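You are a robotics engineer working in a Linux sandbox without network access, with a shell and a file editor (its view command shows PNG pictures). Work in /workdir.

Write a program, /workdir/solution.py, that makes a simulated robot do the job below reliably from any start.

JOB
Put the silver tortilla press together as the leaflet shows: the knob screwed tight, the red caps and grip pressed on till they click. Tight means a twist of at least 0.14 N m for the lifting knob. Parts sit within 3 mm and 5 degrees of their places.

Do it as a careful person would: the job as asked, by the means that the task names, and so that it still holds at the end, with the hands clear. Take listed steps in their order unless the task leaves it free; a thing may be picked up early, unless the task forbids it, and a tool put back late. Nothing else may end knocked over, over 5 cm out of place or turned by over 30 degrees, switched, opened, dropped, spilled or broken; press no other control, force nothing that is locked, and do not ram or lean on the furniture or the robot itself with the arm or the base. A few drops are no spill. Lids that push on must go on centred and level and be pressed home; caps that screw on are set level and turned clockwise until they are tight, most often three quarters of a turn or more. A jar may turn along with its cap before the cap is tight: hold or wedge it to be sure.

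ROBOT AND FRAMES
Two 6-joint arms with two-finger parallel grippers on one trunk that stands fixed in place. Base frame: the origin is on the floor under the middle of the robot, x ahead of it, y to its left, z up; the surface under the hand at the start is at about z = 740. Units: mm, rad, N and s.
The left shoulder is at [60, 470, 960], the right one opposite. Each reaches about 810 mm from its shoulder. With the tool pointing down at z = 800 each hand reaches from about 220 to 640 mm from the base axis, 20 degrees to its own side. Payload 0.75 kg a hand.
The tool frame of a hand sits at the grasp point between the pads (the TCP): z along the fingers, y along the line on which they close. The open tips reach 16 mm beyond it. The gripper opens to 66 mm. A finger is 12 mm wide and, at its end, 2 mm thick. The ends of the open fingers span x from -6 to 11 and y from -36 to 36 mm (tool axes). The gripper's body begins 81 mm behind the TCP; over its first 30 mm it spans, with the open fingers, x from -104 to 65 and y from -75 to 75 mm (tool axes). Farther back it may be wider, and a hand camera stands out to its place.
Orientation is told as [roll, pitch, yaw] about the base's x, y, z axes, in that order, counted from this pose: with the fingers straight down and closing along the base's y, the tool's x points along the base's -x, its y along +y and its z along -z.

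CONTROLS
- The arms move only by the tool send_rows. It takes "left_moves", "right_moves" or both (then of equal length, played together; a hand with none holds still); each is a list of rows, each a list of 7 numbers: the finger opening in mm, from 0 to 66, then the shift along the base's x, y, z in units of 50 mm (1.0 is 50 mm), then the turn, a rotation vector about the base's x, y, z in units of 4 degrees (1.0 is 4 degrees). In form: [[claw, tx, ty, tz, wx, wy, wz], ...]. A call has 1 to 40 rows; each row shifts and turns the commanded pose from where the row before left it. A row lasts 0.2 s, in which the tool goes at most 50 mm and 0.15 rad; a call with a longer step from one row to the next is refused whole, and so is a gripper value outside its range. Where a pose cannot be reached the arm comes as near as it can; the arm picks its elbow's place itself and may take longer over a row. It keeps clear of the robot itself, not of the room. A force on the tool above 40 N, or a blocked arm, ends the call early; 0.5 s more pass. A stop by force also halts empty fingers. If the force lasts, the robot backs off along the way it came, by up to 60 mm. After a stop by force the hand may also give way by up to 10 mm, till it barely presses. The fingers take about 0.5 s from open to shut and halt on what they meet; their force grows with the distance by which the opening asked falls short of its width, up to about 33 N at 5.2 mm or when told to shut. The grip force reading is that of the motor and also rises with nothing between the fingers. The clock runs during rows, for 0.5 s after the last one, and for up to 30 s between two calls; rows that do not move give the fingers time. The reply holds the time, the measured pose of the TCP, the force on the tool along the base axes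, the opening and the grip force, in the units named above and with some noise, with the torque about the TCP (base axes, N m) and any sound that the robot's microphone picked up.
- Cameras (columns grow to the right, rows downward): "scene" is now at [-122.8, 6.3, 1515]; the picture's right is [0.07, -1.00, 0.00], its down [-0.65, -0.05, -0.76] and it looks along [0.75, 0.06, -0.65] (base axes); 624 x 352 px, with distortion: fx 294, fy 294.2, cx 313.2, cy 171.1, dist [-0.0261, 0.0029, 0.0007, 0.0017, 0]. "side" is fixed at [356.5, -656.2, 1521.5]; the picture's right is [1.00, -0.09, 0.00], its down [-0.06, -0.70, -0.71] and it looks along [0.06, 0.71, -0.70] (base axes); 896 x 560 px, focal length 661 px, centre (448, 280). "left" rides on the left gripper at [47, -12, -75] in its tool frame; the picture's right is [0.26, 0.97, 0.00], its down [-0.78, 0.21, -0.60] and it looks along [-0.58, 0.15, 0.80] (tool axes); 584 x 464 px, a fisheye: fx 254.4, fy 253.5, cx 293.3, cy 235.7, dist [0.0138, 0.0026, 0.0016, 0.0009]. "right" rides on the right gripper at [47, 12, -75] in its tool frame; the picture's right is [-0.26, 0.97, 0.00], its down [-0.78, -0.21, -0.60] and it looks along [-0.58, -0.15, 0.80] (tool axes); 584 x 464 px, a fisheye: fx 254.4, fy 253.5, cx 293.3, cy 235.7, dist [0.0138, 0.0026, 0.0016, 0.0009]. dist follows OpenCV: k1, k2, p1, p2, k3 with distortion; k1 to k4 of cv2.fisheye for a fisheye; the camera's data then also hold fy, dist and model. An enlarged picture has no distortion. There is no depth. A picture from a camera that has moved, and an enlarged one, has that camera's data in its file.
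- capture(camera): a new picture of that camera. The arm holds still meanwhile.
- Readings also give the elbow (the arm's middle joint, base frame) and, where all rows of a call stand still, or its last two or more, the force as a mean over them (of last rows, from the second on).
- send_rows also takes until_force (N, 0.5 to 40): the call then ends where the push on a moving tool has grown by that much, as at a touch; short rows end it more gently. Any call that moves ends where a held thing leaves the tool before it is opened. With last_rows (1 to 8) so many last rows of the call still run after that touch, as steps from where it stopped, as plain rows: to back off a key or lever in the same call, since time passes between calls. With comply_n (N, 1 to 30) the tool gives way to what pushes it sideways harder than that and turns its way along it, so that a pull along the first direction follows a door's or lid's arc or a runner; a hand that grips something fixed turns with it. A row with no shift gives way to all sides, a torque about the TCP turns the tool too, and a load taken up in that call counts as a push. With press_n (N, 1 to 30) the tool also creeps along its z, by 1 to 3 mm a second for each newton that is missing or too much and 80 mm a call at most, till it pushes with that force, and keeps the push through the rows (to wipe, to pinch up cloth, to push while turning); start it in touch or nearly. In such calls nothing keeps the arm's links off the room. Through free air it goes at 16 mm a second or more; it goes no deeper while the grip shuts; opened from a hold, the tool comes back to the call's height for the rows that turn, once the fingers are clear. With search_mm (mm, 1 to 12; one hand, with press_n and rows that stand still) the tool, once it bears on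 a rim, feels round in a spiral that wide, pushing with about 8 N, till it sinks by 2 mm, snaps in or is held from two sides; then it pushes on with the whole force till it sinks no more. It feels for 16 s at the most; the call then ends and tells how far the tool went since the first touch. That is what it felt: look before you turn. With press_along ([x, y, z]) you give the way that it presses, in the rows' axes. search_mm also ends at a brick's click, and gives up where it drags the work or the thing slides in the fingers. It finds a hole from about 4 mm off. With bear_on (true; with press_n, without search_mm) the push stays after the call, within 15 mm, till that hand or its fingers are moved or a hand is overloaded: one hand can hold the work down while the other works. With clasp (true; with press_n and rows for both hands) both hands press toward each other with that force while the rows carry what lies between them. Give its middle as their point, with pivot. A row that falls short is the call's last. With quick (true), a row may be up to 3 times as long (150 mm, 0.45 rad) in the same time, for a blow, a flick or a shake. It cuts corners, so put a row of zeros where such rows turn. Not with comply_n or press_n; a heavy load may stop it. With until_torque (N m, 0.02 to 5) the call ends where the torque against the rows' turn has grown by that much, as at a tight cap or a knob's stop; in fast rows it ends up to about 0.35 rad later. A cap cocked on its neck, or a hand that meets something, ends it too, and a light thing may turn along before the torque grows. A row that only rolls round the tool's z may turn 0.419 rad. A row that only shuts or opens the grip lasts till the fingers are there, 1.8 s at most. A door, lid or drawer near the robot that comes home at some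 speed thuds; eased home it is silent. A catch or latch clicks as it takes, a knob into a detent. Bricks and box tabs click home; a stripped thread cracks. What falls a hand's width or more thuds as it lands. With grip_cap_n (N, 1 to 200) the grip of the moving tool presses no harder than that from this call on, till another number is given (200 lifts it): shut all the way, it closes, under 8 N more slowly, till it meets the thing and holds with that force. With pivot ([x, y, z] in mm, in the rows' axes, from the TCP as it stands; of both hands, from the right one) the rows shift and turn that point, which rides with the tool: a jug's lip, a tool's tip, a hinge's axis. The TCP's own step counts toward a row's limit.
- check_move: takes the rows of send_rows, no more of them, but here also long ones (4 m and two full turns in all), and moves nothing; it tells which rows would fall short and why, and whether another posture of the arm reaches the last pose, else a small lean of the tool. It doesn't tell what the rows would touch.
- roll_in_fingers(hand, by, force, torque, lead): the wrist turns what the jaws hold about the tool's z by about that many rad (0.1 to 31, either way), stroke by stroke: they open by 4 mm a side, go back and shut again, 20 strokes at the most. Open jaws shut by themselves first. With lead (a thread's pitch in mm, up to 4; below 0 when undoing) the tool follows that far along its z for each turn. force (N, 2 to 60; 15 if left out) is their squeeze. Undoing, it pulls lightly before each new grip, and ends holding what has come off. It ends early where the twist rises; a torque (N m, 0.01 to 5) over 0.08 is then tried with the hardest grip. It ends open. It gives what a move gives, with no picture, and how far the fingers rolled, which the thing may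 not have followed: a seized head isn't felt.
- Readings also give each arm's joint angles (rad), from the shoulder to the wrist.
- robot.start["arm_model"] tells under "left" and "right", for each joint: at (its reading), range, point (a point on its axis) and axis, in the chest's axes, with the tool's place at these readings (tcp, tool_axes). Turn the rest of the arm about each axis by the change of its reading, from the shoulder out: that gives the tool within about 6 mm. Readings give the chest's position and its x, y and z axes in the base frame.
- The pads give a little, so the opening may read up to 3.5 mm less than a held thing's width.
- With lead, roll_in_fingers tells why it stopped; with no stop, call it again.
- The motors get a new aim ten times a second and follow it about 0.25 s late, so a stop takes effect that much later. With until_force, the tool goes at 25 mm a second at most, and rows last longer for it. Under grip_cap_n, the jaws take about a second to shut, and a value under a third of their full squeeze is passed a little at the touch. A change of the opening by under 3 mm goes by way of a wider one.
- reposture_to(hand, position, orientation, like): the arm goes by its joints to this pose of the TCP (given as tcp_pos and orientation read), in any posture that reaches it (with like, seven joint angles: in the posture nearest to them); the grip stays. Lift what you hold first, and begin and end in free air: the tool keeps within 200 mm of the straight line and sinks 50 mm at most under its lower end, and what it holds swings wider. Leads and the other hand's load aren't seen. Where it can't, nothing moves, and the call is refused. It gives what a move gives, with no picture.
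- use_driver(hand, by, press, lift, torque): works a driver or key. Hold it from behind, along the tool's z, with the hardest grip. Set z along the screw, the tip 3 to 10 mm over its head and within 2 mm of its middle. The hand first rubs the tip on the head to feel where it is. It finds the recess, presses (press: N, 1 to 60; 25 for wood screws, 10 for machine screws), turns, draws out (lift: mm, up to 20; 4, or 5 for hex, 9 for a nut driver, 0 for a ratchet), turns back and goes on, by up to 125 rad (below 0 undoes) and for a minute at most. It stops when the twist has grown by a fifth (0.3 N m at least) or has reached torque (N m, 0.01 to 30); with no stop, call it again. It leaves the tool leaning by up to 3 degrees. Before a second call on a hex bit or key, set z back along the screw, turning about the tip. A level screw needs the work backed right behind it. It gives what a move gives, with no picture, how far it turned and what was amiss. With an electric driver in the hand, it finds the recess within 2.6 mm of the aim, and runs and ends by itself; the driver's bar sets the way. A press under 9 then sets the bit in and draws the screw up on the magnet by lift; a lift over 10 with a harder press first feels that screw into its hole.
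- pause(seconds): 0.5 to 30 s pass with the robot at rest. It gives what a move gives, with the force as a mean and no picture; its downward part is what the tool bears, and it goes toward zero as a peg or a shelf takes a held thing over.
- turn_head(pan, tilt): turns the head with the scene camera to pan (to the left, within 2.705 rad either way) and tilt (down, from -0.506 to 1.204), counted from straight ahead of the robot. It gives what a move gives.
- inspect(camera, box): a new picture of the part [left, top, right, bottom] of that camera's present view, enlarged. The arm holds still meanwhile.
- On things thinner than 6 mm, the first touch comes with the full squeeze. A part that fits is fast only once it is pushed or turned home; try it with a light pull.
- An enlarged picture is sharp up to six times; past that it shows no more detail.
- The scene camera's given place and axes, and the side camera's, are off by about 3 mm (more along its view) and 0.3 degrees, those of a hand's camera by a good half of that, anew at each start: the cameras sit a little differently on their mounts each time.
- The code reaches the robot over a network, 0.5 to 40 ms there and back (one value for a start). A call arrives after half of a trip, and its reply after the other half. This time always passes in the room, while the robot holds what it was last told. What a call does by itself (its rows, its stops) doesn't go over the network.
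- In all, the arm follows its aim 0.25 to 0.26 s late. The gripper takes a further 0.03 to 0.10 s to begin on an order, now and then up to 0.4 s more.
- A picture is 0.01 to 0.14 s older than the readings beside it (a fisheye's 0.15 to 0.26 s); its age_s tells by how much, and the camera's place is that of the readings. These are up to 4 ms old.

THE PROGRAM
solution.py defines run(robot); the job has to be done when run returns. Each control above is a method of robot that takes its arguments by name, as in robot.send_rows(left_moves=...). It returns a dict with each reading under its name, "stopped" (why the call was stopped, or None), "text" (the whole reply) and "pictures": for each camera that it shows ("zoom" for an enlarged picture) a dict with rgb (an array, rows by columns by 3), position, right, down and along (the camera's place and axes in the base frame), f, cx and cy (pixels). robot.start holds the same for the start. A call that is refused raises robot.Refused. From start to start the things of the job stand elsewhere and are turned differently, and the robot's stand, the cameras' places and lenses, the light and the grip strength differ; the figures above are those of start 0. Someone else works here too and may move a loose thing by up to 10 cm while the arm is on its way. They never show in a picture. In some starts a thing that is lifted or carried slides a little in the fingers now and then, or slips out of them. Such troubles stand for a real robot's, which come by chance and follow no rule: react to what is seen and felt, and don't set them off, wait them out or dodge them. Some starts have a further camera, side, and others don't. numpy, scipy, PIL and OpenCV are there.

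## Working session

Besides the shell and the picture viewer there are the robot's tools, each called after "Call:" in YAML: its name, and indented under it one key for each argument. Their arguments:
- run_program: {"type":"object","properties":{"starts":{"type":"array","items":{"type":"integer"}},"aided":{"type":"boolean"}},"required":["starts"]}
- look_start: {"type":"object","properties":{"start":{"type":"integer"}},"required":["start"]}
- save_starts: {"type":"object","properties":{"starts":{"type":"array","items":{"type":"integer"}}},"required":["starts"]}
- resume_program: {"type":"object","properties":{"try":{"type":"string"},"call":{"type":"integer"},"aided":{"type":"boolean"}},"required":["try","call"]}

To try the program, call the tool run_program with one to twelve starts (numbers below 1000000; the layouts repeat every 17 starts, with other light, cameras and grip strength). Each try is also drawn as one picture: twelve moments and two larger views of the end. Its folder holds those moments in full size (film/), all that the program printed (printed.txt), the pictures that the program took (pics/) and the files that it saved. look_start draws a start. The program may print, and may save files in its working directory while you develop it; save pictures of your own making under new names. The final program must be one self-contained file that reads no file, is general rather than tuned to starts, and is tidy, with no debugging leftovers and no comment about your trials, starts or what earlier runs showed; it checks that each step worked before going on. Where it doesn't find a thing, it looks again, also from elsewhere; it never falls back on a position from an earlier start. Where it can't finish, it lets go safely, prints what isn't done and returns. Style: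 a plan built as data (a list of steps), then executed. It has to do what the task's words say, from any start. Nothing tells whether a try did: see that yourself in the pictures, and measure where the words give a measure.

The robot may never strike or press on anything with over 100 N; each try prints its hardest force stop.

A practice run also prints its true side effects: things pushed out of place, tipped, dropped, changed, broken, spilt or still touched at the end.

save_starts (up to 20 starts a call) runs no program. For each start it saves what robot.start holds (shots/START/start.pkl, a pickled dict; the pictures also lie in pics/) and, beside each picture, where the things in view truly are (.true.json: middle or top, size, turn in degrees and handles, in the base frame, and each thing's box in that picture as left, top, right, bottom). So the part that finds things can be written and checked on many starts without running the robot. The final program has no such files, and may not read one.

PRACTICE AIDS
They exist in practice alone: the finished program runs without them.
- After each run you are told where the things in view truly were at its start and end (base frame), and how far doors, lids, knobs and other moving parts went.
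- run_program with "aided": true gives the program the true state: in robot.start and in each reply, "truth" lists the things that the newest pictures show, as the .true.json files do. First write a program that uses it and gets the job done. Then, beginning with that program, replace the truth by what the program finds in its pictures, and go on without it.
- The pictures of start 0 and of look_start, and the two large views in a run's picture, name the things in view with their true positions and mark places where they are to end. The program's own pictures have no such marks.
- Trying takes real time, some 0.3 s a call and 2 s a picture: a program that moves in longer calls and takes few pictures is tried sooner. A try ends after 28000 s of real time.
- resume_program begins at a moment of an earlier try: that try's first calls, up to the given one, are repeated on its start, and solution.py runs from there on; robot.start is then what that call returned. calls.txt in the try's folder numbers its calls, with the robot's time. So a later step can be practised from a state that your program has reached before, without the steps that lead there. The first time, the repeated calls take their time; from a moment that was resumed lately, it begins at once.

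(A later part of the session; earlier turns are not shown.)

Call:
run_program:
  starts: [89,91,92,94,95,96,97,98,99,100,103,105]

```text
start 89: the program ran to its end; ended at 1303 s after 896 calls; force stops 0; side effects: none; picture: runs/050_start89/film.png
truly, at the start (base frame, mm): press base middle [348.0, 203.0, 793.0], turned 160.0 degrees; lower press plate middle [644.0, 455.0, 766.0], turned -107.0 degrees; upper press plate middle [588.0, -105.0, 772.0], turned -90.0 degrees; press lever middle [497.0, 376.0, 770.0], turned 180.0 degrees; pivot pin middle [447.0, -240.0, 792.0], turned -90.0 degrees; pivot pin middle [507.0, -240.0, 792.0], turned -90.0 degrees; pin cap middle [494.0, -322.0, 749.0], turned -168.0 degrees; pin cap middle [459.0, -84.0, 761.0], turned -70.0 degrees; lever grip middle [420.0, 387.0, 791.0], turned -102.0 degrees; lifting knob middle [374.0, -251.0, 753.0], turned 172.0 degrees; blue parts board middle [572.0, 110.0, 768.0], turned -90.0 degrees; red salsa jar middle [452.0, -385.0, 776.0], turned -100.0 degrees
truly, at the end (base frame, mm): press base middle [401.0, -49.0, 793.0], turned 90.0 degrees; lower press plate middle [402.0, -49.0, 787.0], turned 91.0 degrees; upper press plate middle [379.0, -50.0, 796.0], turned 90.0 degrees; press lever middle [412.0, -49.0, 828.0], turned 90.0 degrees; pivot pin middle [291.0, -54.0, 779.0], turned -180.0 degrees; pivot pin middle [506.0, -53.0, 838.0], turned 0.0 degrees; pin cap middle [506.0, -16.0, 838.0], turned 1.0 degrees; pin cap middle [291.0, -17.0, 778.0], turned -180.0 degrees; lever grip middle [303.0, -50.0, 816.0], turned -91.0 degrees; lifting knob middle [434.0, -97.0, 807.0], turned -179.0 degrees; red salsa jar middle [452.0,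 -385.0, 776.0], turned -100.0 degrees; green salsa jar middle [472.0, -475.0, 776.0], turned -98.0 degrees; brown carton left wall middle [297.0, -665.0, 748.0], turned to 2.0 degrees (shut 90.0, open 0.0); masa flour box middle [492.0, -580.0, 777.0], turned -7.0 degrees; brown carton left bottom flap middle [212.0, -665.0, 748.0], turned to 0.0 degrees (shut 90.0, open 0.0); brown carton left top flap middle [382.0, -665.0, 748.0], turned to 0.0 degrees (shut 90.0, open 0.0)
truly, parts that move: brown carton left wall turns from 90 (shut) to 0 (open) degrees: 2 at the start, 2 to 2 on the way, 2 at the end; brown carton left bottom flap turns from 90 (shut) to 0 (open) degrees: 0 at the start, 0 to 0 on the way, 0 at the end; brown carton left top flap turns from 90 (shut) to 0 (open) degrees: 0 at the start, 0 to 0 on the way, 0 at the end; brown carton front top flap turns from 90 (shut) to 0 (open) degrees: 0 at the start, 0 to 0 on the way, 0 at the end
DONE real 2847

start 91: the program ran to its end; ended at 1457 s after 1048 calls; force stops 0; side effects: none; picture: runs/050_start91/film.png
truly, at the start (base frame, mm): press base middle [440.0, 99.0, 793.0], turned 84.0 degrees; lower press plate middle [635.0, 326.0, 766.0], turned -91.0 degrees; upper press plate middle [581.0, -153.0, 772.0], turned -91.0 degrees; press lever middle [500.0, 329.0, 770.0], turned 179.0 degrees; pivot pin middle [438.0, -285.0, 792.0], turned -91.0 degrees; pivot pin middle [498.0, -286.0, 792.0], turned -91.0 degrees; pin cap middle [463.0, -342.0, 749.0], turned 141.0 degrees; pin cap middle [543.0, -365.0, 749.0], turned -88.0 degrees; lever grip middle [451.0, 256.0, 791.0], turned -87.0 degrees; lifting knob middle [402.0, -128.0, 765.0], turned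 -178.0 degrees; red salsa jar middle [452.0, -435.0, 776.0], turned -100.0 degrees; blue parts board middle [570.0, 62.0, 768.0], turned -91.0 degrees
truly, at the end (base frame, mm): press base middle [386.0, -37.0, 793.0], turned 89.0 degrees; lower press plate middle [386.0, -37.0, 787.0], turned -91.0 degrees; upper press plate middle [364.0, -37.0, 796.0], turned 89.0 degrees; press lever middle [397.0, -38.0, 828.0], turned 90.0 degrees; pivot pin middle [277.0, -39.0, 779.0], turned 179.0 degrees; pivot pin middle [492.0, -42.0, 838.0], turned -1.0 degrees; pin cap middle [277.0, -2.0, 778.0], turned -1.0 degrees; pin cap middle [492.0, -5.0, 838.0], turned -1.0 degrees; lever grip middle [288.0, -37.0, 816.0], turned -106.0 degrees; lifting knob middle [418.0, -85.0, 807.0], turned -175.0 degrees; red salsa jar middle [452.0, -435.0, 776.0], turned -100.0 degrees; green salsa jar middle [472.0, -525.0, 776.0], turned -98.0 degrees; masa flour box middle [492.0, -630.0, 777.0], turned -7.0 degrees; brown carton left wall middle [297.0, -715.0, 748.0], turned to 2.0 degrees (shut 90.0, open 0.0); brown carton left bottom flap middle [212.0, -715.0, 748.0], turned to 0.0 degrees (shut 90.0, open 0.0); brown carton left top flap middle [382.0, -715.0, 748.0], turned to 0.0 degrees (shut 90.0, open 0.0)
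truly, parts that move: brown carton left wall turns from 90 (shut) to 0 (open) degrees: 2 at the start, 2 to 2 on the way, 2 at the end; brown carton left bottom flap turns from 90 (shut) to 0 (open) degrees: 0 at the start, 0 to 0 on the way, 0 at the end; brown carton left top flap turns from 90 (shut) to 0 (open) degrees: 0 at the start, 0 to 0 on the way, 0 at the end; brown carton front top flap turns from 90 (shut) to 0 (open) degrees: 0 at the start, 0 to 0 on the way, 0 at the end
[278] the pin is not where it should be
[826] the grip does not slide home
[932] the grip does not slide home
DONE real 3214

start 92: the program ran to its end; ended at 1337 s after 934 calls; force stops 0; side effects: none; picture: runs/050_start92/film.png
truly, at the start (base frame, mm): press base middle [488.0, 266.0, 798.0], turned -83.0 degrees; lower press plate middle [636.0, 554.0, 766.0], turned -10.0 degrees; upper press plate middle [587.0, 45.0, 772.0], turned -90.0 degrees; press lever middle [497.0, 526.0, 770.0], turned -180.0 degrees; pivot pin middle [447.0, -90.0, 792.0], turned -90.0 degrees; pivot pin middle [507.0, -90.0, 792.0], turned -90.0 degrees; pin cap middle [694.0, 180.0, 761.0], turned 173.0 degrees; pin cap middle [431.0, -174.0, 749.0], turned -136.0 degrees; lever grip middle [722.0, 289.0, 791.0], turned -85.0 degrees; lifting knob middle [379.0, -30.0, 753.0], turned 122.0 degrees; blue parts board middle [572.0, 260.0, 768.0], turned -90.0 degrees; red salsa jar middle [452.0, -235.0, 776.0], turned -100.0 degrees; green salsa jar middle [472.0, -325.0, 776.0], turned -98.0 degrees
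truly, at the end (base frame, mm): press base middle [375.0, 81.0, 793.0], turned -88.0 degrees; lower press plate middle [374.0, 81.0, 787.0], turned -88.0 degrees; upper press plate middle [393.0, 82.0, 801.0], turned -89.0 degrees; press lever middle [356.0, 81.0, 825.0], turned -88.0 degrees; pivot pin middle [484.0, 88.0, 802.0], turned 1.0 degrees; pivot pin middle [262.0, 82.0, 814.0], turned 2.0 degrees; pin cap middle [263.0, 45.0, 814.0], turned 2.0 degrees; pin cap middle [485.0, 51.0, 803.0], turned -179.0 degrees; lever grip middle [465.0, 84.0, 836.0], turned -93.0 degrees; lifting knob middle [336.0, 127.0, 799.0], turned 172.0 degrees; brown carton left wall middle [297.0, -515.0, 748.0], turned to 2.0 degrees (shut 90.0, open 0.0); brown carton left bottom flap middle [212.0, -515.0, 748.0], turned to 0.0 degrees (shut 90.0, open 0.0); brown carton middle [297.0, -545.0, 742.0], turned -90.0 degrees; brown carton left top flap middle [382.0, -515.0, 748.0], turned to 0.0 degrees (shut 90.0, open 0.0); brown carton front bottom flap middle [208.0, -545.0, 742.0], turned to 0.0 degrees (shut 90.0, open 0.0); brown carton front top flap middle [386.0, -545.0, 742.0], turned to 0.0 degrees (shut 90.0, open 0.0)
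truly, parts that move: brown carton left wall turns from 90 (shut) to 0 (open) degrees: 2 at the start, 2 to 2 on the way, 2 at the end; brown carton left bottom flap turns from 90 (shut) to 0 (open) degrees: 0 at the start, 0 to 0 on the way, 0 at the end; brown carton front bottom flap turns from 90 (shut) to 0 (open) degrees: 0 at the start, 0 to 0 on the way, 0 at the end; brown carton left top flap turns from 90 (shut) to 0 (open) degrees: 0 at the start, 0 to 0 on the way, 0 at the end; brown carton front top flap turns from 90 (shut) to 0 (open) degrees: 0 at the start, 0 to 0 on the way, 0 at the end
[276] the upper plate is not where it should be
DONE real 2971

start 94: the program ran to its end; ended at 1421 s after 955 calls; force stops 0; side effects: none; picture: runs/050_start94/film.png
truly, at the start (base frame, mm): press base middle [572.0, 210.0, 798.0], turned -90.0 degrees; lower press plate middle [647.0, 507.0, 766.0], turned 92.0 degrees; upper press plate middle [588.0, -5.0, 772.0], turned -90.0 degrees; press lever middle [497.0, 476.0, 770.0], turned -180.0 degrees; pivot pin middle [447.0, -140.0, 792.0], turned -90.0 degrees; pivot pin middle [507.0, -140.0, 792.0], turned -90.0 degrees; pin cap middle [394.0, -181.0, 749.0], turned 134.0 degrees; pin cap middle [375.0, -33.0, 749.0], turned 74.0 degrees; lever grip middle [366.0, 131.0, 779.0], turned -29.0 degrees; lifting knob middle [339.0, -127.0, 753.0], turned -104.0 degrees; blue parts board middle [572.0, 210.0, 768.0], turned -90.0 degrees; red salsa jar middle [452.0, -285.0, 776.0], turned -100.0 degrees
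truly, at the end (base frame, mm): press base middle [363.0, 72.0, 793.0], turned -91.0 degrees; lower press plate middle [362.0, 73.0, 787.0], turned 89.0 degrees; upper press plate middle [382.0, 72.0, 801.0], turned -91.0 degrees; press lever middle [344.0, 73.0, 825.0], turned -91.0 degrees; pivot pin middle [250.0, 78.0, 814.0], turned -1.0 degrees; pivot pin middle [473.0, 74.0, 802.0], turned 179.0 degrees; pin cap middle [249.0, 41.0, 814.0], turned -1.0 degrees; pin cap middle [472.0, 37.0, 802.0], turned 179.0 degrees; lever grip middle [452.0, 72.0, 836.0], turned 86.0 degrees; lifting knob middle [327.0, 119.0, 800.0], turned 52.0 degrees; brown carton left wall middle [297.0, -565.0, 748.0], turned to 2.0 degrees (shut 90.0, open 0.0); brown carton left bottom flap middle [212.0, -565.0, 748.0], turned to 0.0 degrees (shut 90.0, open 0.0); brown carton left top flap middle [382.0, -565.0, 748.0], turned to 0.0 degrees (shut 90.0, open 0.0); brown carton middle [297.0, -595.0, 742.0], turned -90.0 degrees; brown carton front bottom flap middle [208.0, -595.0, 742.0], turned to 0.0 degrees (shut 90.0, open 0.0); green salsa jar middle [472.0, -375.0, 776.0], turned -98.0 degrees
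truly, parts that move: brown carton left wall turns from 90 (shut) to 0 (open) degrees: 2 at the start, 2 to 2 on the way, 2 at the end; brown carton left bottom flap turns from 90 (shut) to 0 (open) degrees: 0 at the start, 0 to 0 on the way, 0 at the end; brown carton left top flap turns from 90 (shut) to 0 (open) degrees: 0 at the start, 0 to 0 on the way, 0 at the end; brown carton front bottom flap turns from 90 (shut) to 0 (open) degrees: 0 at the start, 0 to 0 on the way, 0 at the end; brown carton front top flap turns from 90 (shut) to 0 (open) degrees: 0 at the start, 0 to 0 on the way, 0 at the end
DONE real 2942

start 95: the program ran to its end; ended at 1293 s after 906 calls; force stops 0; side effects: none; picture: runs/050_start95/film.png
truly, at the start (base frame, mm): press base middle [572.0, 160.0, 798.0], turned -90.0 degrees; lower press plate middle [639.0, 491.0, 766.0], turned 83.0 degrees; upper press plate middle [627.0, -111.0, 772.0], turned 2.0 degrees; press lever middle [497.0, 426.0, 770.0], turned -180.0 degrees; pivot pin middle [447.0, -190.0, 792.0], turned -90.0 degrees; pivot pin middle [507.0, -190.0, 792.0], turned -90.0 degrees; pin cap middle [363.0, -85.0, 749.0], turned -49.0 degrees; pin cap middle [581.0, -245.0, 749.0], turned -10.0 degrees; lever grip middle [375.0, 374.0, 779.0], turned -101.0 degrees; lifting knob middle [477.0, 25.0, 765.0], turned 35.0 degrees; red salsa jar middle [452.0, -335.0, 776.0], turned -100.0 degrees; blue parts board middle [572.0, 160.0, 768.0], turned -90.0 degrees; green salsa jar middle [472.0, -425.0, 776.0], turned -98.0 degrees
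truly, at the end (base frame, mm): press base middle [352.0, 13.0, 793.0], turned -90.0 degrees; lower press plate middle [351.0, 13.0, 786.0], turned -90.0 degrees; upper press plate middle [372.0, 12.0, 800.0], turned -89.0 degrees; press lever middle [333.0, 12.0, 824.0], turned -90.0 degrees; pivot pin middle [239.0, 17.0, 814.0], turned 0.0 degrees; pivot pin middle [462.0, 17.0, 801.0], turned -180.0 degrees; pin cap middle [462.0, -20.0, 801.0], turned -180.0 degrees; pin cap middle [239.0, -20.0, 814.0], turned 180.0 degrees; lever grip middle [442.0, 12.0, 836.0], turned 100.0 degrees; lifting knob middle [316.0, 58.0, 799.0], turned 5.0 degrees; green salsa jar middle [472.0, -425.0, 776.0], turned -98.0 degrees; brown carton left wall middle [297.0, -615.0, 748.0], turned to 2.0 degrees (shut 90.0, open 0.0); red salsa jar middle [452.0, -335.0, 776.0], turned -100.0 degrees; brown carton left bottom flap middle [212.0, -615.0, 748.0], turned to 0.0 degrees (shut 90.0, open 0.0); masa flour box middle [492.0, -530.0, 777.0], turned -7.0 degrees; brown carton left top flap middle [382.0, -615.0, 748.0], turned to 0.0 degrees (shut 90.0, open 0.0)
truly, parts that move: brown carton left wall turns from 90 (shut) to 0 (open) degrees: 2 at the start, 2 to 2 on the way, 2 at the end; brown carton left bottom flap turns from 90 (shut) to 0 (open) degrees: 0 at the start, 0 to 0 on the way, 0 at the end; brown carton left top flap turns from 90 (shut) to 0 (open) degrees: 0 at the start, 0 to 0 on the way, 0 at the end
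DONE real 2798

start 96: the program ran to its end; ended at 1297 s after 892 calls; force stops 0; side effects: none; picture: runs/050_start96/film.png
truly, at the start (base frame, mm): press base middle [623.0, 195.0, 798.0], turned 89.0 degrees; lower press plate middle [632.0, 425.0, 766.0], turned -90.0 degrees; upper press plate middle [572.0, -5.0, 772.0], turned 93.0 degrees; press lever middle [497.0, 426.0, 770.0], turned 180.0 degrees; pivot pin middle [447.0, -190.0, 792.0], turned -90.0 degrees; pivot pin middle [507.0, -190.0, 792.0], turned -90.0 degrees; pin cap middle [575.0, -262.0, 749.0], turned -85.0 degrees; pin cap middle [427.0, -81.0, 761.0], turned -162.0 degrees; lever grip middle [367.0, 55.0, 779.0], turned 99.0 degrees; lifting knob middle [427.0, 96.0, 765.0], turned -87.0 degrees; red salsa jar middle [452.0, -335.0, 776.0], turned -100.0 degrees; green salsa jar middle [472.0, -425.0, 776.0], turned -98.0 degrees; blue parts board middle [572.0, 160.0, 768.0], turned -90.0 degrees
truly, at the end (base frame, mm): press base middle [389.0, 87.0, 793.0], turned 88.0 degrees; lower press plate middle [389.0, 86.0, 787.0], turned -92.0 degrees; upper press plate middle [367.0, 87.0, 796.0], turned 88.0 degrees; press lever middle [400.0, 86.0, 828.0], turned 89.0 degrees; pivot pin middle [280.0, 87.0, 778.0], turned 178.0 degrees; pivot pin middle [494.0, 80.0, 838.0], turned 178.0 degrees; pin cap middle [496.0, 117.0, 838.0], turned -2.0 degrees; pin cap middle [281.0, 124.0, 778.0], turned -2.0 degrees; lever grip middle [292.0, 88.0, 816.0], turned 53.0 degrees; lifting knob middle [420.0, 38.0, 807.0], turned -99.0 degrees; green salsa jar middle [472.0, -425.0, 776.0], turned -98.0 degrees; brown carton left wall middle [297.0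, -615.0, 748.0], turned to 2.0 degrees (shut 90.0, open 0.0); red salsa jar middle [452.0, -335.0, 776.0], turned -100.0 degrees; brown carton left bottom flap middle [212.0, -615.0, 748.0], turned to 0.0 degrees (shut 90.0, open 0.0); masa flour box middle [492.0, -530.0, 777.0], turned -7.0 degrees; brown carton left top flap middle [382.0, -615.0, 748.0], turned to 0.0 degrees (shut 90.0, open 0.0)
truly, parts that move: brown carton left wall turns from 90 (shut) to 0 (open) degrees: 2 at the start, 2 to 2 on the way, 2 at the end; brown carton left bottom flap turns from 90 (shut) to 0 (open) degrees: 0 at the start, 0 to 0 on the way, 0 at the end; brown carton left top flap turns from 90 (shut) to 0 (open) degrees: 0 at the start, 0 to 0 on the way, 0 at the end
DONE real 2829

start 97: the program ran to its end; ended at 1392 s after 980 calls; force stops 0; side effects: none; picture: runs/050_start97/film.png
truly, at the start (base frame, mm): press base middle [431.0, 103.0, 793.0], turned -104.0 degrees; lower press plate middle [615.0, 444.0, 766.0], turned 99.0 degrees; upper press plate middle [588.0, -105.0, 772.0], turned -90.0 degrees; press lever middle [497.0, 376.0, 770.0], turned -180.0 degrees; pivot pin middle [447.0, -240.0, 792.0], turned -90.0 degrees; pivot pin middle [507.0, -240.0, 792.0], turned -90.0 degrees; pin cap middle [704.0, -299.0, 749.0], turned 52.0 degrees; pin cap middle [750.0, -262.0, 749.0], turned -86.0 degrees; lever grip middle [376.0, 319.0, 779.0], turned -176.0 degrees; lifting knob middle [414.0, -167.0, 765.0], turned 78.0 degrees; red salsa jar middle [452.0, -385.0, 776.0], turned -100.0 degrees; blue parts board middle [572.0, 110.0, 768.0], turned -90.0 degrees; green salsa jar middle [472.0, -475.0, 776.0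], turned -98.0 degrees
truly, at the end (base frame, mm): press base middle [368.0, -39.0, 793.0], turned -93.0 degrees; lower press plate middle [368.0, -40.0, 787.0], turned 88.0 degrees; upper press plate middle [387.0, -39.0, 801.0], turned -93.0 degrees; press lever middle [349.0, -38.0, 825.0], turned -93.0 degrees; pivot pin middle [477.0, -40.0, 802.0], turned -3.0 degrees; pivot pin middle [255.0, -30.0, 814.0], turned 177.0 degrees; pin cap middle [476.0, -77.0, 802.0], turned 177.0 degrees; pin cap middle [253.0, -67.0, 814.0], turned 177.0 degrees; lever grip middle [458.0, -43.0, 836.0], turned -84.0 degrees; lifting knob middle [334.0, 11.0, 800.0], turned 122.0 degrees; red salsa jar middle [452.0, -385.0, 776.0], turned -100.0 degrees; green salsa jar middle [472.0, -475.0, 776.0], turned -98.0 degrees; brown carton left wall middle [297.0, -665.0, 748.0], turned to 2.0 degrees (shut 90.0, open 0.0); masa flour box middle [492.0, -580.0, 777.0], turned -7.0 degrees; brown carton left bottom flap middle [212.0, -665.0, 748.0], turned to 0.0 degrees (shut 90.0, open 0.0); brown carton left top flap middle [382.0, -665.0, 748.0], turned to 0.0 degrees (shut 90.0, open 0.0)
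truly, parts that move: brown carton left wall turns from 90 (shut) to 0 (open) degrees: 2 at the start, 2 to 2 on the way, 2 at the end; brown carton left bottom flap turns from 90 (shut) to 0 (open) degrees: 0 at the start, 0 to 0 on the way, 0 at the end; brown carton left top flap turns from 90 (shut) to 0 (open) degrees: 0 at the start, 0 to 0 on the way, 0 at the end
[776] the pin has slid out of its hinge
DONE real 2961

start 98: the program ran to its end; ended at 1229 s after 836 calls; force stops 0; side effects: none; picture: runs/050_start98/film.png
truly, at the start (base frame, mm): press base middle [574.0, 273.0, 798.0], turned -90.0 degrees; lower press plate middle [630.0, 525.0, 766.0], turned 93.0 degrees; upper press plate middle [590.0, 58.0, 772.0], turned -90.0 degrees; press lever middle [500.0, 539.0, 770.0], turned 180.0 degrees; pivot pin middle [449.0, -77.0, 792.0], turned -90.0 degrees; pivot pin middle [509.0, -77.0, 792.0], turned -90.0 degrees; pin cap middle [659.0, -174.0, 749.0], turned -132.0 degrees; pin cap middle [444.0, -152.0, 749.0], turned -39.0 degrees; lever grip middle [370.0, 72.0, 779.0], turned 91.0 degrees; lifting knob middle [395.0, 275.0, 753.0], turned -81.0 degrees; red salsa jar middle [452.0, -235.0, 776.0], turned -100.0 degrees; green salsa jar middle [472.0, -325.0, 776.0], turned -98.0 degrees; masa flour box middle [492.0, -430.0, 777.0], turned -7.0 degrees
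truly, at the end (base frame, mm): press base middle [388.0, 94.0, 793.0], turned 90.0 degrees; lower press plate middle [388.0, 94.0, 787.0], turned 89.0 degrees; upper press plate middle [365.0, 95.0, 796.0], turned 90.0 degrees; press lever middle [399.0, 94.0, 828.0], turned 89.0 degrees; pivot pin middle [278.0, 91.0, 778.0], turned 180.0 degrees; pivot pin middle [493.0, 90.0, 838.0], turned 180.0 degrees; pin cap middle [494.0, 127.0, 838.0], turned 180.0 degrees; pin cap middle [278.0, 128.0, 778.0], turned 0.0 degrees; lever grip middle [291.0, 96.0, 816.0], turned 80.0 degrees; lifting knob middle [420.0, 47.0, 807.0], turned -46.0 degrees; brown carton left wall middle [297.0, -515.0, 748.0], turned to 2.0 degrees (shut 90.0, open 0.0); brown carton left bottom flap middle [212.0, -515.0, 748.0], turned to 0.0 degrees (shut 90.0, open 0.0); brown carton middle [297.0, -545.0, 742.0], turned -90.0 degrees; brown carton front bottom flap middle [208.0, -545.0, 742.0], turned to 0.0 degrees (shut 90.0, open 0.0); brown carton left top flap middle [382.0, -515.0, 748.0], turned to 0.0 degrees (shut 90.0, open 0.0); brown carton front top flap middle [386.0, -545.0, 742.0], turned to 0.0 degrees (shut 90.0, open 0.0)
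truly, parts that move: brown carton left wall turns from 90 (shut) to 0 (open) degrees: 2 at the start, 2 to 2 on the way, 2 at the end; brown carton left bottom flap turns from 90 (shut) to 0 (open) degrees: 0 at the start, 0 to 0 on the way, 0 at the end; brown carton front bottom flap turns from 90 (shut) to 0 (open) degrees: 0 at the start, 0 to 0 on the way, 0 at the end; brown carton left top flap turns from 90 (shut) to 0 (open) degrees: 0 at the start, 0 to 0 on the way, 0 at the end; brown carton front top flap turns from 90 (shut) to 0 (open) degrees: 0 at the start, 0 to 0 on the way, 0 at the end
DONE real 2751

start 99: the program ran to its end; ended at 1229 s after 859 calls; force stops 0; side effects: none; picture: runs/050_start99/film.png
truly, at the start (base frame, mm): press base middle [572.0, 71.0, 798.0], turned -90.0 degrees; lower press plate middle [631.0, 358.0, 766.0], turned 105.0 degrees; upper press plate middle [587.0, -144.0, 772.0], turned -90.0 degrees; press lever middle [497.0, 337.0, 770.0], turned 180.0 degrees; pivot pin middle [446.0, -278.0, 792.0], turned -90.0 degrees; pivot pin middle [506.0, -279.0, 792.0], turned -90.0 degrees; pin cap middle [434.0, -107.0, 761.0], turned -26.0 degrees; pin cap middle [424.0, -57.0, 761.0], turned 101.0 degrees; lever grip middle [416.0, 350.0, 791.0], turned 16.0 degrees; lifting knob middle [692.0, -329.0, 753.0], turned 151.0 degrees; red salsa jar middle [452.0, -435.0, 776.0], turned -100.0 degrees; blue parts board middle [572.0, 71.0, 768.0], turned -90.0 degrees; green salsa jar middle [472.0, -525.0, 776.0], turned -98.0 degrees
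truly, at the end (base frame, mm): press base middle [359.0, -60.0, 793.0], turned -91.0 degrees; lower press plate middle [360.0, -60.0, 787.0], turned 88.0 degrees; upper press plate middle [378.0, -62.0, 801.0], turned -91.0 degrees; press lever middle [340.0, -61.0, 825.0], turned -92.0 degrees; pivot pin middle [468.0, -59.0, 802.0], turned 178.0 degrees; pivot pin middle [247.0, -54.0, 814.0], turned 179.0 degrees; pin cap middle [468.0, -96.0, 802.0], turned -1.0 degrees; pin cap middle [246.0, -91.0, 814.0], turned 179.0 degrees; lever grip middle [449.0, -63.0, 836.0], turned -93.0 degrees; lifting knob middle [323.0, -13.0, 799.0], turned -67.0 degrees; red salsa jar middle [452.0, -435.0, 776.0], turned -100.0 degrees; green salsa jar middle [472.0, -525.0, 776.0], turned -98.0 degrees; masa flour box middle [492.0, -630.0, 777.0], turned -7.0 degrees; brown carton left wall middle [297.0, -715.0, 748.0], turned to 2.0 degrees (shut 90.0, open 0.0); brown carton left bottom flap middle [212.0, -715.0, 748.0], turned to 0.0 degrees (shut 90.0, open 0.0); brown carton left top flap middle [382.0, -715.0, 748.0], turned to 0.0 degrees (shut 90.0, open 0.0)
truly, parts that move: brown carton left wall turns from 90 (shut) to 0 (open) degrees: 2 at the start, 2 to 2 on the way, 2 at the end; brown carton left bottom flap turns from 90 (shut) to 0 (open) degrees: 0 at the start, 0 to 0 on the way, 0 at the end; brown carton left top flap turns from 90 (shut) to 0 (open) degrees: 0 at the start, 0 to 0 on the way, 0 at the end
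DONE real 2657

start 100: the program ran to its end; ended at 1446 s after 990 calls; force stops 2, the hardest at 42 N; side effects: none; picture: runs/050_start100/film.png
truly, at the start (base frame, mm): press base middle [572.0, 160.0, 798.0], turned -90.0 degrees; lower press plate middle [665.0, 450.0, 766.0], turned 90.0 degrees; upper press plate middle [588.0, -55.0, 772.0], turned -90.0 degrees; press lever middle [497.0, 426.0, 770.0], turned -180.0 degrees; pivot pin middle [447.0, -190.0, 792.0], turned -90.0 degrees; pivot pin middle [507.0, -190.0, 792.0], turned -90.0 degrees; pin cap middle [423.0, -85.0, 761.0], turned -23.0 degrees; pin cap middle [723.0, -201.0, 761.0], turned -138.0 degrees; lever grip middle [378.0, 260.0, 779.0], turned 57.0 degrees; lifting knob middle [360.0, -147.0, 753.0], turned -158.0 degrees; brown carton front top flap middle [386.0, -645.0, 742.0], turned to 0.0 degrees (shut 90.0, open 0.0); brown carton left top flap middle [382.0, -615.0, 748.0], turned to 0.0 degrees (shut 90.0, open 0.0); brown carton middle [297.0, -645.0, 742.0], turned -90.0 degrees; brown carton left wall middle [297.0, -615.0, 748.0], turned to 2.0 degrees (shut 90.0, open 0.0); brown carton back top flap middle [386.0, -795.0, 751.0], turned to 0.0 degrees (shut 90.0, open 0.0); brown carton back wall middle [297.0, -795.0, 751.0], turned to 178.0 degrees (shut 90.0, open 0.0)
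truly, at the end (base frame, mm): press base middle [355.0, -5.0, 793.0], turned -93.0 degrees; lower press plate middle [356.0, -6.0, 787.0], turned 87.0 degrees; upper press plate middle [373.0, -6.0, 801.0], turned -93.0 degrees; press lever middle [336.0, -4.0, 825.0], turned -94.0 degrees; pivot pin middle [464.0, -7.0, 802.0], turned -3.0 degrees; pivot pin middle [243.0, 6.0, 814.0], turned -3.0 degrees; pin cap middle [462.0, -44.0, 802.0], turned -4.0 degrees; pin cap middle [240.0, -31.0, 814.0], turned -3.0 degrees; lever grip middle [445.0, -12.0, 836.0], turned -91.0 degrees; lifting knob middle [321.0, 45.0, 799.0], turned -108.0 degrees; green salsa jar middle [472.0, -425.0, 776.0], turned -98.0 degrees; red salsa jar middle [452.0, -335.0, 776.0], turned -100.0 degrees; brown carton left wall middle [297.0, -615.0, 748.0], turned to 2.0 degrees (shut 90.0, open 0.0); brown carton left bottom flap middle [212.0, -615.0, 748.0], turned to 0.0 degrees (shut 90.0, open 0.0); masa flour box middle [492.0, -530.0, 777.0], turned -7.0 degrees; brown carton left top flap middle [382.0, -615.0, 748.0], turned to 0.0 degrees (shut 90.0, open 0.0)
truly, parts that move: brown carton front top flap turns from 90 (shut) to 0 (open) degrees: 0 at the start, 0 to 0 on the way, 0 at the end; brown carton left top flap turns from 90 (shut) to 0 (open) degrees: 0 at the start, 0 to 0 on the way, 0 at the end; brown carton left wall turns from 90 (shut) to 0 (open) degrees: 2 at the start, 2 to 2 on the way, 2 at the end; brown carton back top flap turns from 90 (shut) to 0 (open) degrees: 0 at the start, 0 to 0 on the way, 0 at the end; brown carton back wall turns from 90 (shut) to 0 (open) degrees: 178 at the start, 178 to 178 on the way, 178 at the end; brown carton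 left bottom flap turns from 90 (shut) to 0 (open) degrees: 0 at the start, 0 to 0 on the way, 0 at the end
[96] the right hand fell short (stopped in row 5 (right hand): the force on the tool 
[169] the right hand fell short (stopped in row 4 (right hand): the force on the tool 
DONE real 3000

start 103: the program ran to its end; ended at 1257 s after 886 calls; force stops 0; side effects: none; picture: runs/050_start103/film.png
truly, at the start (base frame, mm): press base middle [572.0, 160.0, 798.0], turned -90.0 degrees; lower press plate middle [640.0, 357.0, 766.0], turned -176.0 degrees; upper press plate middle [588.0, -55.0, 772.0], turned -90.0 degrees; press lever middle [497.0, 426.0, 770.0], turned -180.0 degrees; pivot pin middle [447.0, -190.0, 792.0], turned -90.0 degrees; pivot pin middle [507.0, -190.0, 792.0], turned -90.0 degrees; pin cap middle [385.0, -120.0, 749.0], turned 111.0 degrees; pin cap middle [541.0, -270.0, 749.0], turned -171.0 degrees; lever grip middle [370.0, 168.0, 779.0], turned 34.0 degrees; lifting knob middle [385.0, 42.0, 753.0], turned 104.0 degrees; red salsa jar middle [452.0, -335.0, 776.0], turned -100.0 degrees; green salsa jar middle [472.0, -425.0, 776.0], turned -98.0 degrees; masa flour box middle [492.0, -530.0, 777.0], turned -7.0 degrees; blue parts board middle [572.0, 160.0, 768.0], turned -90.0 degrees
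truly, at the end (base frame, mm): press base middle [346.0, -10.0, 793.0], turned -90.0 degrees; lower press plate middle [347.0, -11.0, 786.0], turned 91.0 degrees; upper press plate middle [366.0, -10.0, 800.0], turned -90.0 degrees; press lever middle [329.0, -10.0, 824.0], turned -90.0 degrees; pivot pin middle [234.0, -7.0, 815.0], turned 0.0 degrees; pivot pin middle [456.0, -5.0, 800.0], turned 0.0 degrees; pin cap middle [235.0, -44.0, 815.0], turned 1.0 degrees; pin cap middle [456.0, -43.0, 800.0], turned -180.0 degrees; lever grip middle [438.0, -10.0, 835.0], turned -86.0 degrees; lifting knob middle [310.0, 37.0, 799.0], turned 44.0 degrees; green salsa jar middle [472.0, -425.0, 776.0], turned -98.0 degrees; brown carton left wall middle [297.0, -615.0, 748.0], turned to 2.0 degrees (shut 90.0, open 0.0); brown carton left bottom flap middle [212.0, -615.0, 748.0], turned to 0.0 degrees (shut 90.0, open 0.0); red salsa jar middle [452.0, -335.0, 776.0], turned -100.0 degrees; masa flour box middle [492.0, -530.0, 777.0], turned -7.0 degrees; brown carton left top flap middle [382.0, -615.0, 748.0], turned to 0.0 degrees (shut 90.0, open 0.0)
truly, parts that move: brown carton left wall turns from 90 (shut) to 0 (open) degrees: 2 at the start, 2 to 2 on the way, 2 at the end; brown carton left bottom flap turns from 90 (shut) to 0 (open) degrees: 0 at the start, 0 to 0 on the way, 0 at the end; brown carton left top flap turns from 90 (shut) to 0 (open) degrees: 0 at the start, 0 to 0 on the way, 0 at the end; brown carton front top flap turns from 90 (shut) to 0 (open) degrees: 0 at the start, 0 to 0 on the way, 0 at the end
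[57] the knob is not where it should be
DONE real 2823

start 105: the program ran to its end; ended at 1386 s after 981 calls; force stops 2, the hardest at 43 N; side effects: none; picture: runs/050_start105/film.png
truly, at the start (base frame, mm): press base middle [613.0, 99.0, 798.0], turned 91.0 degrees; lower press plate middle [685.0, 337.0, 766.0], turned -89.0 degrees; upper press plate middle [646.0, -143.0, 772.0], turned -89.0 degrees; press lever middle [550.0, 336.0, 770.0], turned -179.0 degrees; pivot pin middle [507.0, -280.0, 792.0], turned -89.0 degrees; pivot pin middle [567.0, -279.0, 792.0], turned -89.0 degrees; pin cap middle [411.0, -176.0, 749.0], turned 23.0 degrees; pin cap middle [640.0, -340.0, 751.0], turned -16.0 degrees; lever grip middle [433.0, 273.0, 779.0], turned -26.0 degrees; lifting knob middle [485.0, -225.0, 765.0], turned -76.0 degrees; brown carton left wall middle [347.0, -715.0, 748.0], turned to 2.0 degrees (shut 90.0, open 0.0); brown carton left bottom flap middle [262.0, -715.0, 748.0], turned to 0.0 degrees (shut 90.0, open 0.0); brown carton middle [347.0, -745.0, 742.0], turned -90.0 degrees; brown carton front bottom flap middle [258.0, -745.0, 742.0], turned to 0.0 degrees (shut 90.0, open 0.0); brown carton left top flap middle [432.0, -715.0, 748.0], turned to 0.0 degrees (shut 90.0, open 0.0); brown carton front top flap middle [436.0, -745.0, 742.0], turned to 0.0 degrees (shut 90.0, open 0.0)
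truly, at the end (base frame, mm): press base middle [380.0, -28.0, 786.0], turned 71.0 degrees; lower press plate middle [380.0, -29.0, 780.0], turned -109.0 degrees; upper press plate middle [361.0, -20.0, 792.0], turned 71.0 degrees; press lever middle [394.0, -32.0, 820.0], turned 71.0 degrees; pivot pin middle [275.0, 5.0, 783.0], turned 161.0 degrees; pivot pin middle [482.0, -68.0, 819.0], turned 161.0 degrees; pin cap middle [287.0, 40.0, 783.0], turned 161.0 degrees; pin cap middle [494.0, -33.0, 819.0], turned 161.0 degrees; lever grip middle [290.0, 4.0, 820.0], turned 71.0 degrees; lifting knob middle [398.0, -83.0, 797.0], turned -110.0 degrees; red salsa jar middle [502.0, -435.0, 776.0], turned -100.0 degrees; green salsa jar middle [522.0, -525.0, 776.0], turned -98.0 degrees; brown carton left bottom flap middle [262.0, -715.0, 748.0], turned to 0.0 degrees (shut 90.0, open 0.0); brown carton left wall middle [347.0, -715.0, 748.0], turned to 2.0 degrees (shut 90.0, open 0.0); masa flour box middle [542.0, -630.0, 777.0], turned -7.0 degrees; brown carton front bottom flap middle [258.0, -745.0, 742.0], turned to 0.0 degrees (shut 90.0, open 0.0)
truly, parts that move: brown carton left wall turns from 90 (shut) to 0 (open) degrees: 2 at the start, 2 to 2 on the way, 2 at the end; brown carton left bottom flap turns from 90 (shut) to 0 (open) degrees: 0 at the start, 0 to 0 on the way, 0 at the end; brown carton front bottom flap turns from 90 (shut) to 0 (open) degrees: 0 at the start, 0 to 0 on the way, 0 at the end; brown carton left top flap turns from 90 (shut) to 0 (open) degrees: 0 at the start, 0 to 0 on the way, 0 at the end; brown carton front top flap turns from 90 (shut) to 0 (open) degrees: 0 at the start, 0 to 0 on the way, 0 at the end
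[322] the base is not where it should be
[765] the cap lies with its ends swapped
DONE real 2901
```

```bash
cd /workdir; p(){ awk -v a=$2 -v b=$3 '{n=substr($1,2)+0; if(n>=a&&n<=b) print}' runs/050_start$1/log.txt | cut -c1-260; }; p 100 84 112; echo ...; p 100 155 185; echo; grep -n '  !' runs/050_start105/log.txt | cut -c1-200; p 105 300 345; grep -c == /tmp/stress2.txt; grep '!!!' /tmp/stress2.txt | sed -E 's/(== [0-9]+ \([0-9]+\)).*!!!/\1/' | cut -c1-250; ls runs/050_start105 | head -30
```

```text
[86 167/714]   pinched w20.9 off (0.3 0.9 -0.1 -0.0 -0.2 0.1)
[89 170/722]    look r 3 ok cap:0.79/49 (-0.2 -0.9 -1.3) tool (10.7 0.0 -2.5 -0.9 2.0 0.6)  slip(0.3 -0.7 -1.4 0.7 -2.0 -0.8)
[89 170/722]  put (246,-187,751 y-60 t90)
[93 177/736]    look r 3 ok cap:0.77/44 (0.8 0.2 -0.6) tool (3.2 -0.1 -0.7 -0.3 0.6 0.6)  slip(1.1 -0.1 -2.0 0.7 -2.1 -0.7)
[96 181/746]   ! send_rows stopped: stopped in row 5 (right hand): the force on the tool passed its limit at 41 N (the readings are from after the stop); the commanded pose is now the measured one heard: None 
[96 181/746] TROUBLE the right hand fell short (stopped in row 5 (right hand): the force on the tool passed its limit at 41 N (the readings are from after the stop); the commanded pose is now the measured one) @ bring_near park hop put slide carry_out
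[96 181/746]  put (293,-196,740 y-90 t0)
[100 188/762]    look r 3 ok cap:0.83/48 (-0.2 0.2 -0.1) tool (1.0 -0.1 -0.2 -0.1 0.2 0.5)  slip(-0.2 0.2 -0.1 -0.1 0.2 0.1)
[107 196/774]    look r 32 ok cap:0.83/62 (-9.0 1.5 -2.0) tool (6.1 -0.6 2.8 -0.1 2.0 0.6) 
...
[157 258/908]   pinched w20.6 off (0.5 -0.3 2.0 -0.0 -0.0 -0.1)
[160 261/915]    look r 3 ok cap:0.73/39 (-1.0 -0.4 -3.0) tool (-3.4 4.5 0.8 -0.9 -1.1 0.4)  slip(-1.3 -0.2 -3.1 0.7 1.2 0.6)
[160 261/915]  put (293,-247,751 y90 t90)
[163 268/928]    look r 3 ok cap:0.78/41 (-1.6 0.3 -0.6) tool (-1.0 1.3 0.2 -0.3 -0.3 0.4)  slip(-2.4 0.2 -3.6 0.5 -0.8 0.4)
[169 275/940]   ! send_rows stopped: stopped in row 4 (right hand): the force on the tool passed its limit at 42 N (the readings are from after the stop); the commanded pose is now the measured one heard: None 
[169 275/940] TROUBLE the right hand fell short (stopped in row 4 (right hand): the force on the tool passed its limit at 42 N (the readings are from after the stop); the commanded pose is now the measured one) @ bring_near park hop put slide carry_out
[169 275/940]  put (374,-300,740 y120 t0)
[174 284/955]    look r 3 ok cap:0.85/36 (2.1 0.2 -0.6) tool (-0.3 0.4 0.1 -0.1 -0.1 0.3)  slip(1.9 0.2 -0.7 0.0 1.2 -0.0)
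[181 291/965]    look r 32 ok cap:0.83/59 (6.3 -1.8 -0.8) tool (-3.7 1.4 1.8 0.3 -1.1 0.8) 

181:[470 654/1673]   ! send_rows stopped: None heard: snap 
226:[590 872/2031]   ! send_rows stopped: stopped in row 17 (right hand): the torque grew by the amount asked; the commanded pose is now the measured one heard: None 
294:[744 1072/2365]   ! send_rows stopped: stopped in row 1 (right hand): the force on the tool passed its limit at 40 N (the readings are from after the stop); the commanded pose is now the measured 
310:[791 1137/2462]   ! send_rows stopped: stopped in row 1 (right hand): the force on the tool passed its limit at 43 N (the readings are from after the stop); the commanded pose is now the measured 
344:[868 1225/2639]   ! send_rows stopped: None heard: snap 
381:[938 1312/2804]   ! send_rows stopped: None heard: snap 
[300 433/1218]   steer (0.0 0.0 66.0) -> (0.4 -0.6 66.1)
[303 434/1224]    look rl 3 ok base:0.48/246 upper:0.55/220 lower:0.52/33 pin:0.62/236 (0.5 -0.5 0.2) (3.2 1.1 -0.4) tool (7.8 -2.9 -2.7 0.7 -3.1 0.7) (3.7 4.2 -9.3 0.2 1.5 0.0)  slip(-2.0 -0.5 -3.7 -0.2 5.4 -0.2)
[303 434/1224]     error (0.9 -3.3 65.1) mid (1.5 -3.9 65.1) base (382,-55,740 y92 t0)
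[308 439/1232]   steer (0.0 0.0 63.0) -> (-0.1 2.3 62.6)
[309 441/1235]   push (0.1 -1.6 53.6) -> (-2.2 2.8 56.8)
[310 442/1239]   push (1.6 -2.0 47.8) -> (-0.4 3.6 49.6)
[311 444/1241]   push (0.3 -2.5 40.6) -> (-1.7 4.0 42.9)
[312 445/1244]   push (1.2 -2.8 33.9) -> (-1.1 3.9 37.2)
[313 447/1248]   push (0.8 -2.7 28.2) -> (-1.3 3.8 30.0)
[314 448/1251]   push (0.9 -2.6 21.0) -> (-2.0 4.5 23.8)
[315 450/1255]   push (1.4 -3.0 14.8) -> (-1.8 4.3 18.4)
[316 451/1257]   push (1.3 -3.0 9.4) -> (-1.7 4.0 13.6)
[317 453/1261]   push (1.2 -2.8 4.6) -> (-1.4 4.0 8.8)
[318 454/1263]   push (0.9 -2.8 -0.2) -> (-1.5 3.9 4.3)
[319 456/1266]   push (1.1 -2.7 -4.5) -> (-2.3 4.1 -0.1)
[322 457/1273]    look rl 3 FAIL base:0.11/278 upper:0.14/223 lower:0.05/51 pin:0.64/95 (0.0 0.0 0.0) (0.0 0.0 0.0) tool (7.8 -3.1 -2.7 0.7 -3.1 0.7) (3.7 4.2 -9.3 0.2 1.5 0.0)  slip(-2.0 -0.3 -3.7 -0.2 5.4 -0.2)
[322 457/1277]    look rl 15 FAIL base:0.23/224 upper:0.34/162 lower:0.25/66 pin:0.64/121 (0.0 0.0 0.0) (0.0 0.0 0.0) tool (7.8 -3.1 -2.7 0.7 -3.1 0.7) (3.7 4.2 -9.3 0.2 1.5 0.0)  slip(-2.0 -0.3 -3.7 -0.2 5.4 -0.2)
[322 457/1284]    look rl 32 FAIL base:0.12/227 upper:0.40/186 lower:0.31/83 pin:0.48/240 (0.0 0.0 0.0) (0.0 0.0 0.0) tool (7.8 -3.1 -2.7 0.7 -3.1 0.7) (3.7 4.2 -9.3 0.2 1.5 0.0)  slip(-2.0 -0.3 -3.7 -0.2 5.4 -0.2)
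[322 457/1284] TROUBLE the base is not where it should be @ slip_in insert look look
[324 471/1303]  put (397,-343,744 y120 t83)
[327 478/1315]    look r 3 ok pin:0.52/103 (-0.5 0.9 -0.6) tool (2.3 -0.9 -0.8 0.2 -0.9 0.6)  slip(1.3 0.7 1.4 -0.1 -4.0 -0.4)
[334 485/1327]    look r 32 ok pin:0.63/132 (-3.3 0.6 0.9) tool (4.0 -0.8 -0.8 0.3 -1.2 0.6) 
[345 491/1355]  survey base(382,-26,740 y71 t1) lever(550,436,771 y-179 t1) pin(391,-343,744 y118 t84) pin(573,-278,752 y-6 t0) grip(434,277,740 y14 t0) knob(420,-266,740 y30 t0) cap(308,149,739 y-90 t1) cap(644,-348,751 y70 t91) drift (-0.1 -1.1 0.0)
38
 !!! there is no place to set the upper plate aside @ bring_near:290 park:264
 !!! no hand can pick up the cap @ press_on:400 bring:221 fetch:282 picks:218
calls.pk
calls.txt
film
film.png
lk_174_32.pk
lk_219_15.pk
lk_241_32.pk
lk_277_15.pk
lk_297_32.pk
lk_322_15.pk
lk_322_3.pk
lk_322_32.pk
lk_351_32.pk
lk_397_32.pk
lk_426_15.pk
lk_452_32.pk
lk_484_15.pk
lk_612_32.pk
lk_616_32.pk
lk_620_3.pk
lk_629_3.pk
lk_635_32.pk
lk_641_3.pk
lk_652_15.pk
lk_652_3.pk
lk_656_3.pk
lk_664_3.pk
lk_678_3.pk
lk_700_32.pk
lk_729_15.pk
```

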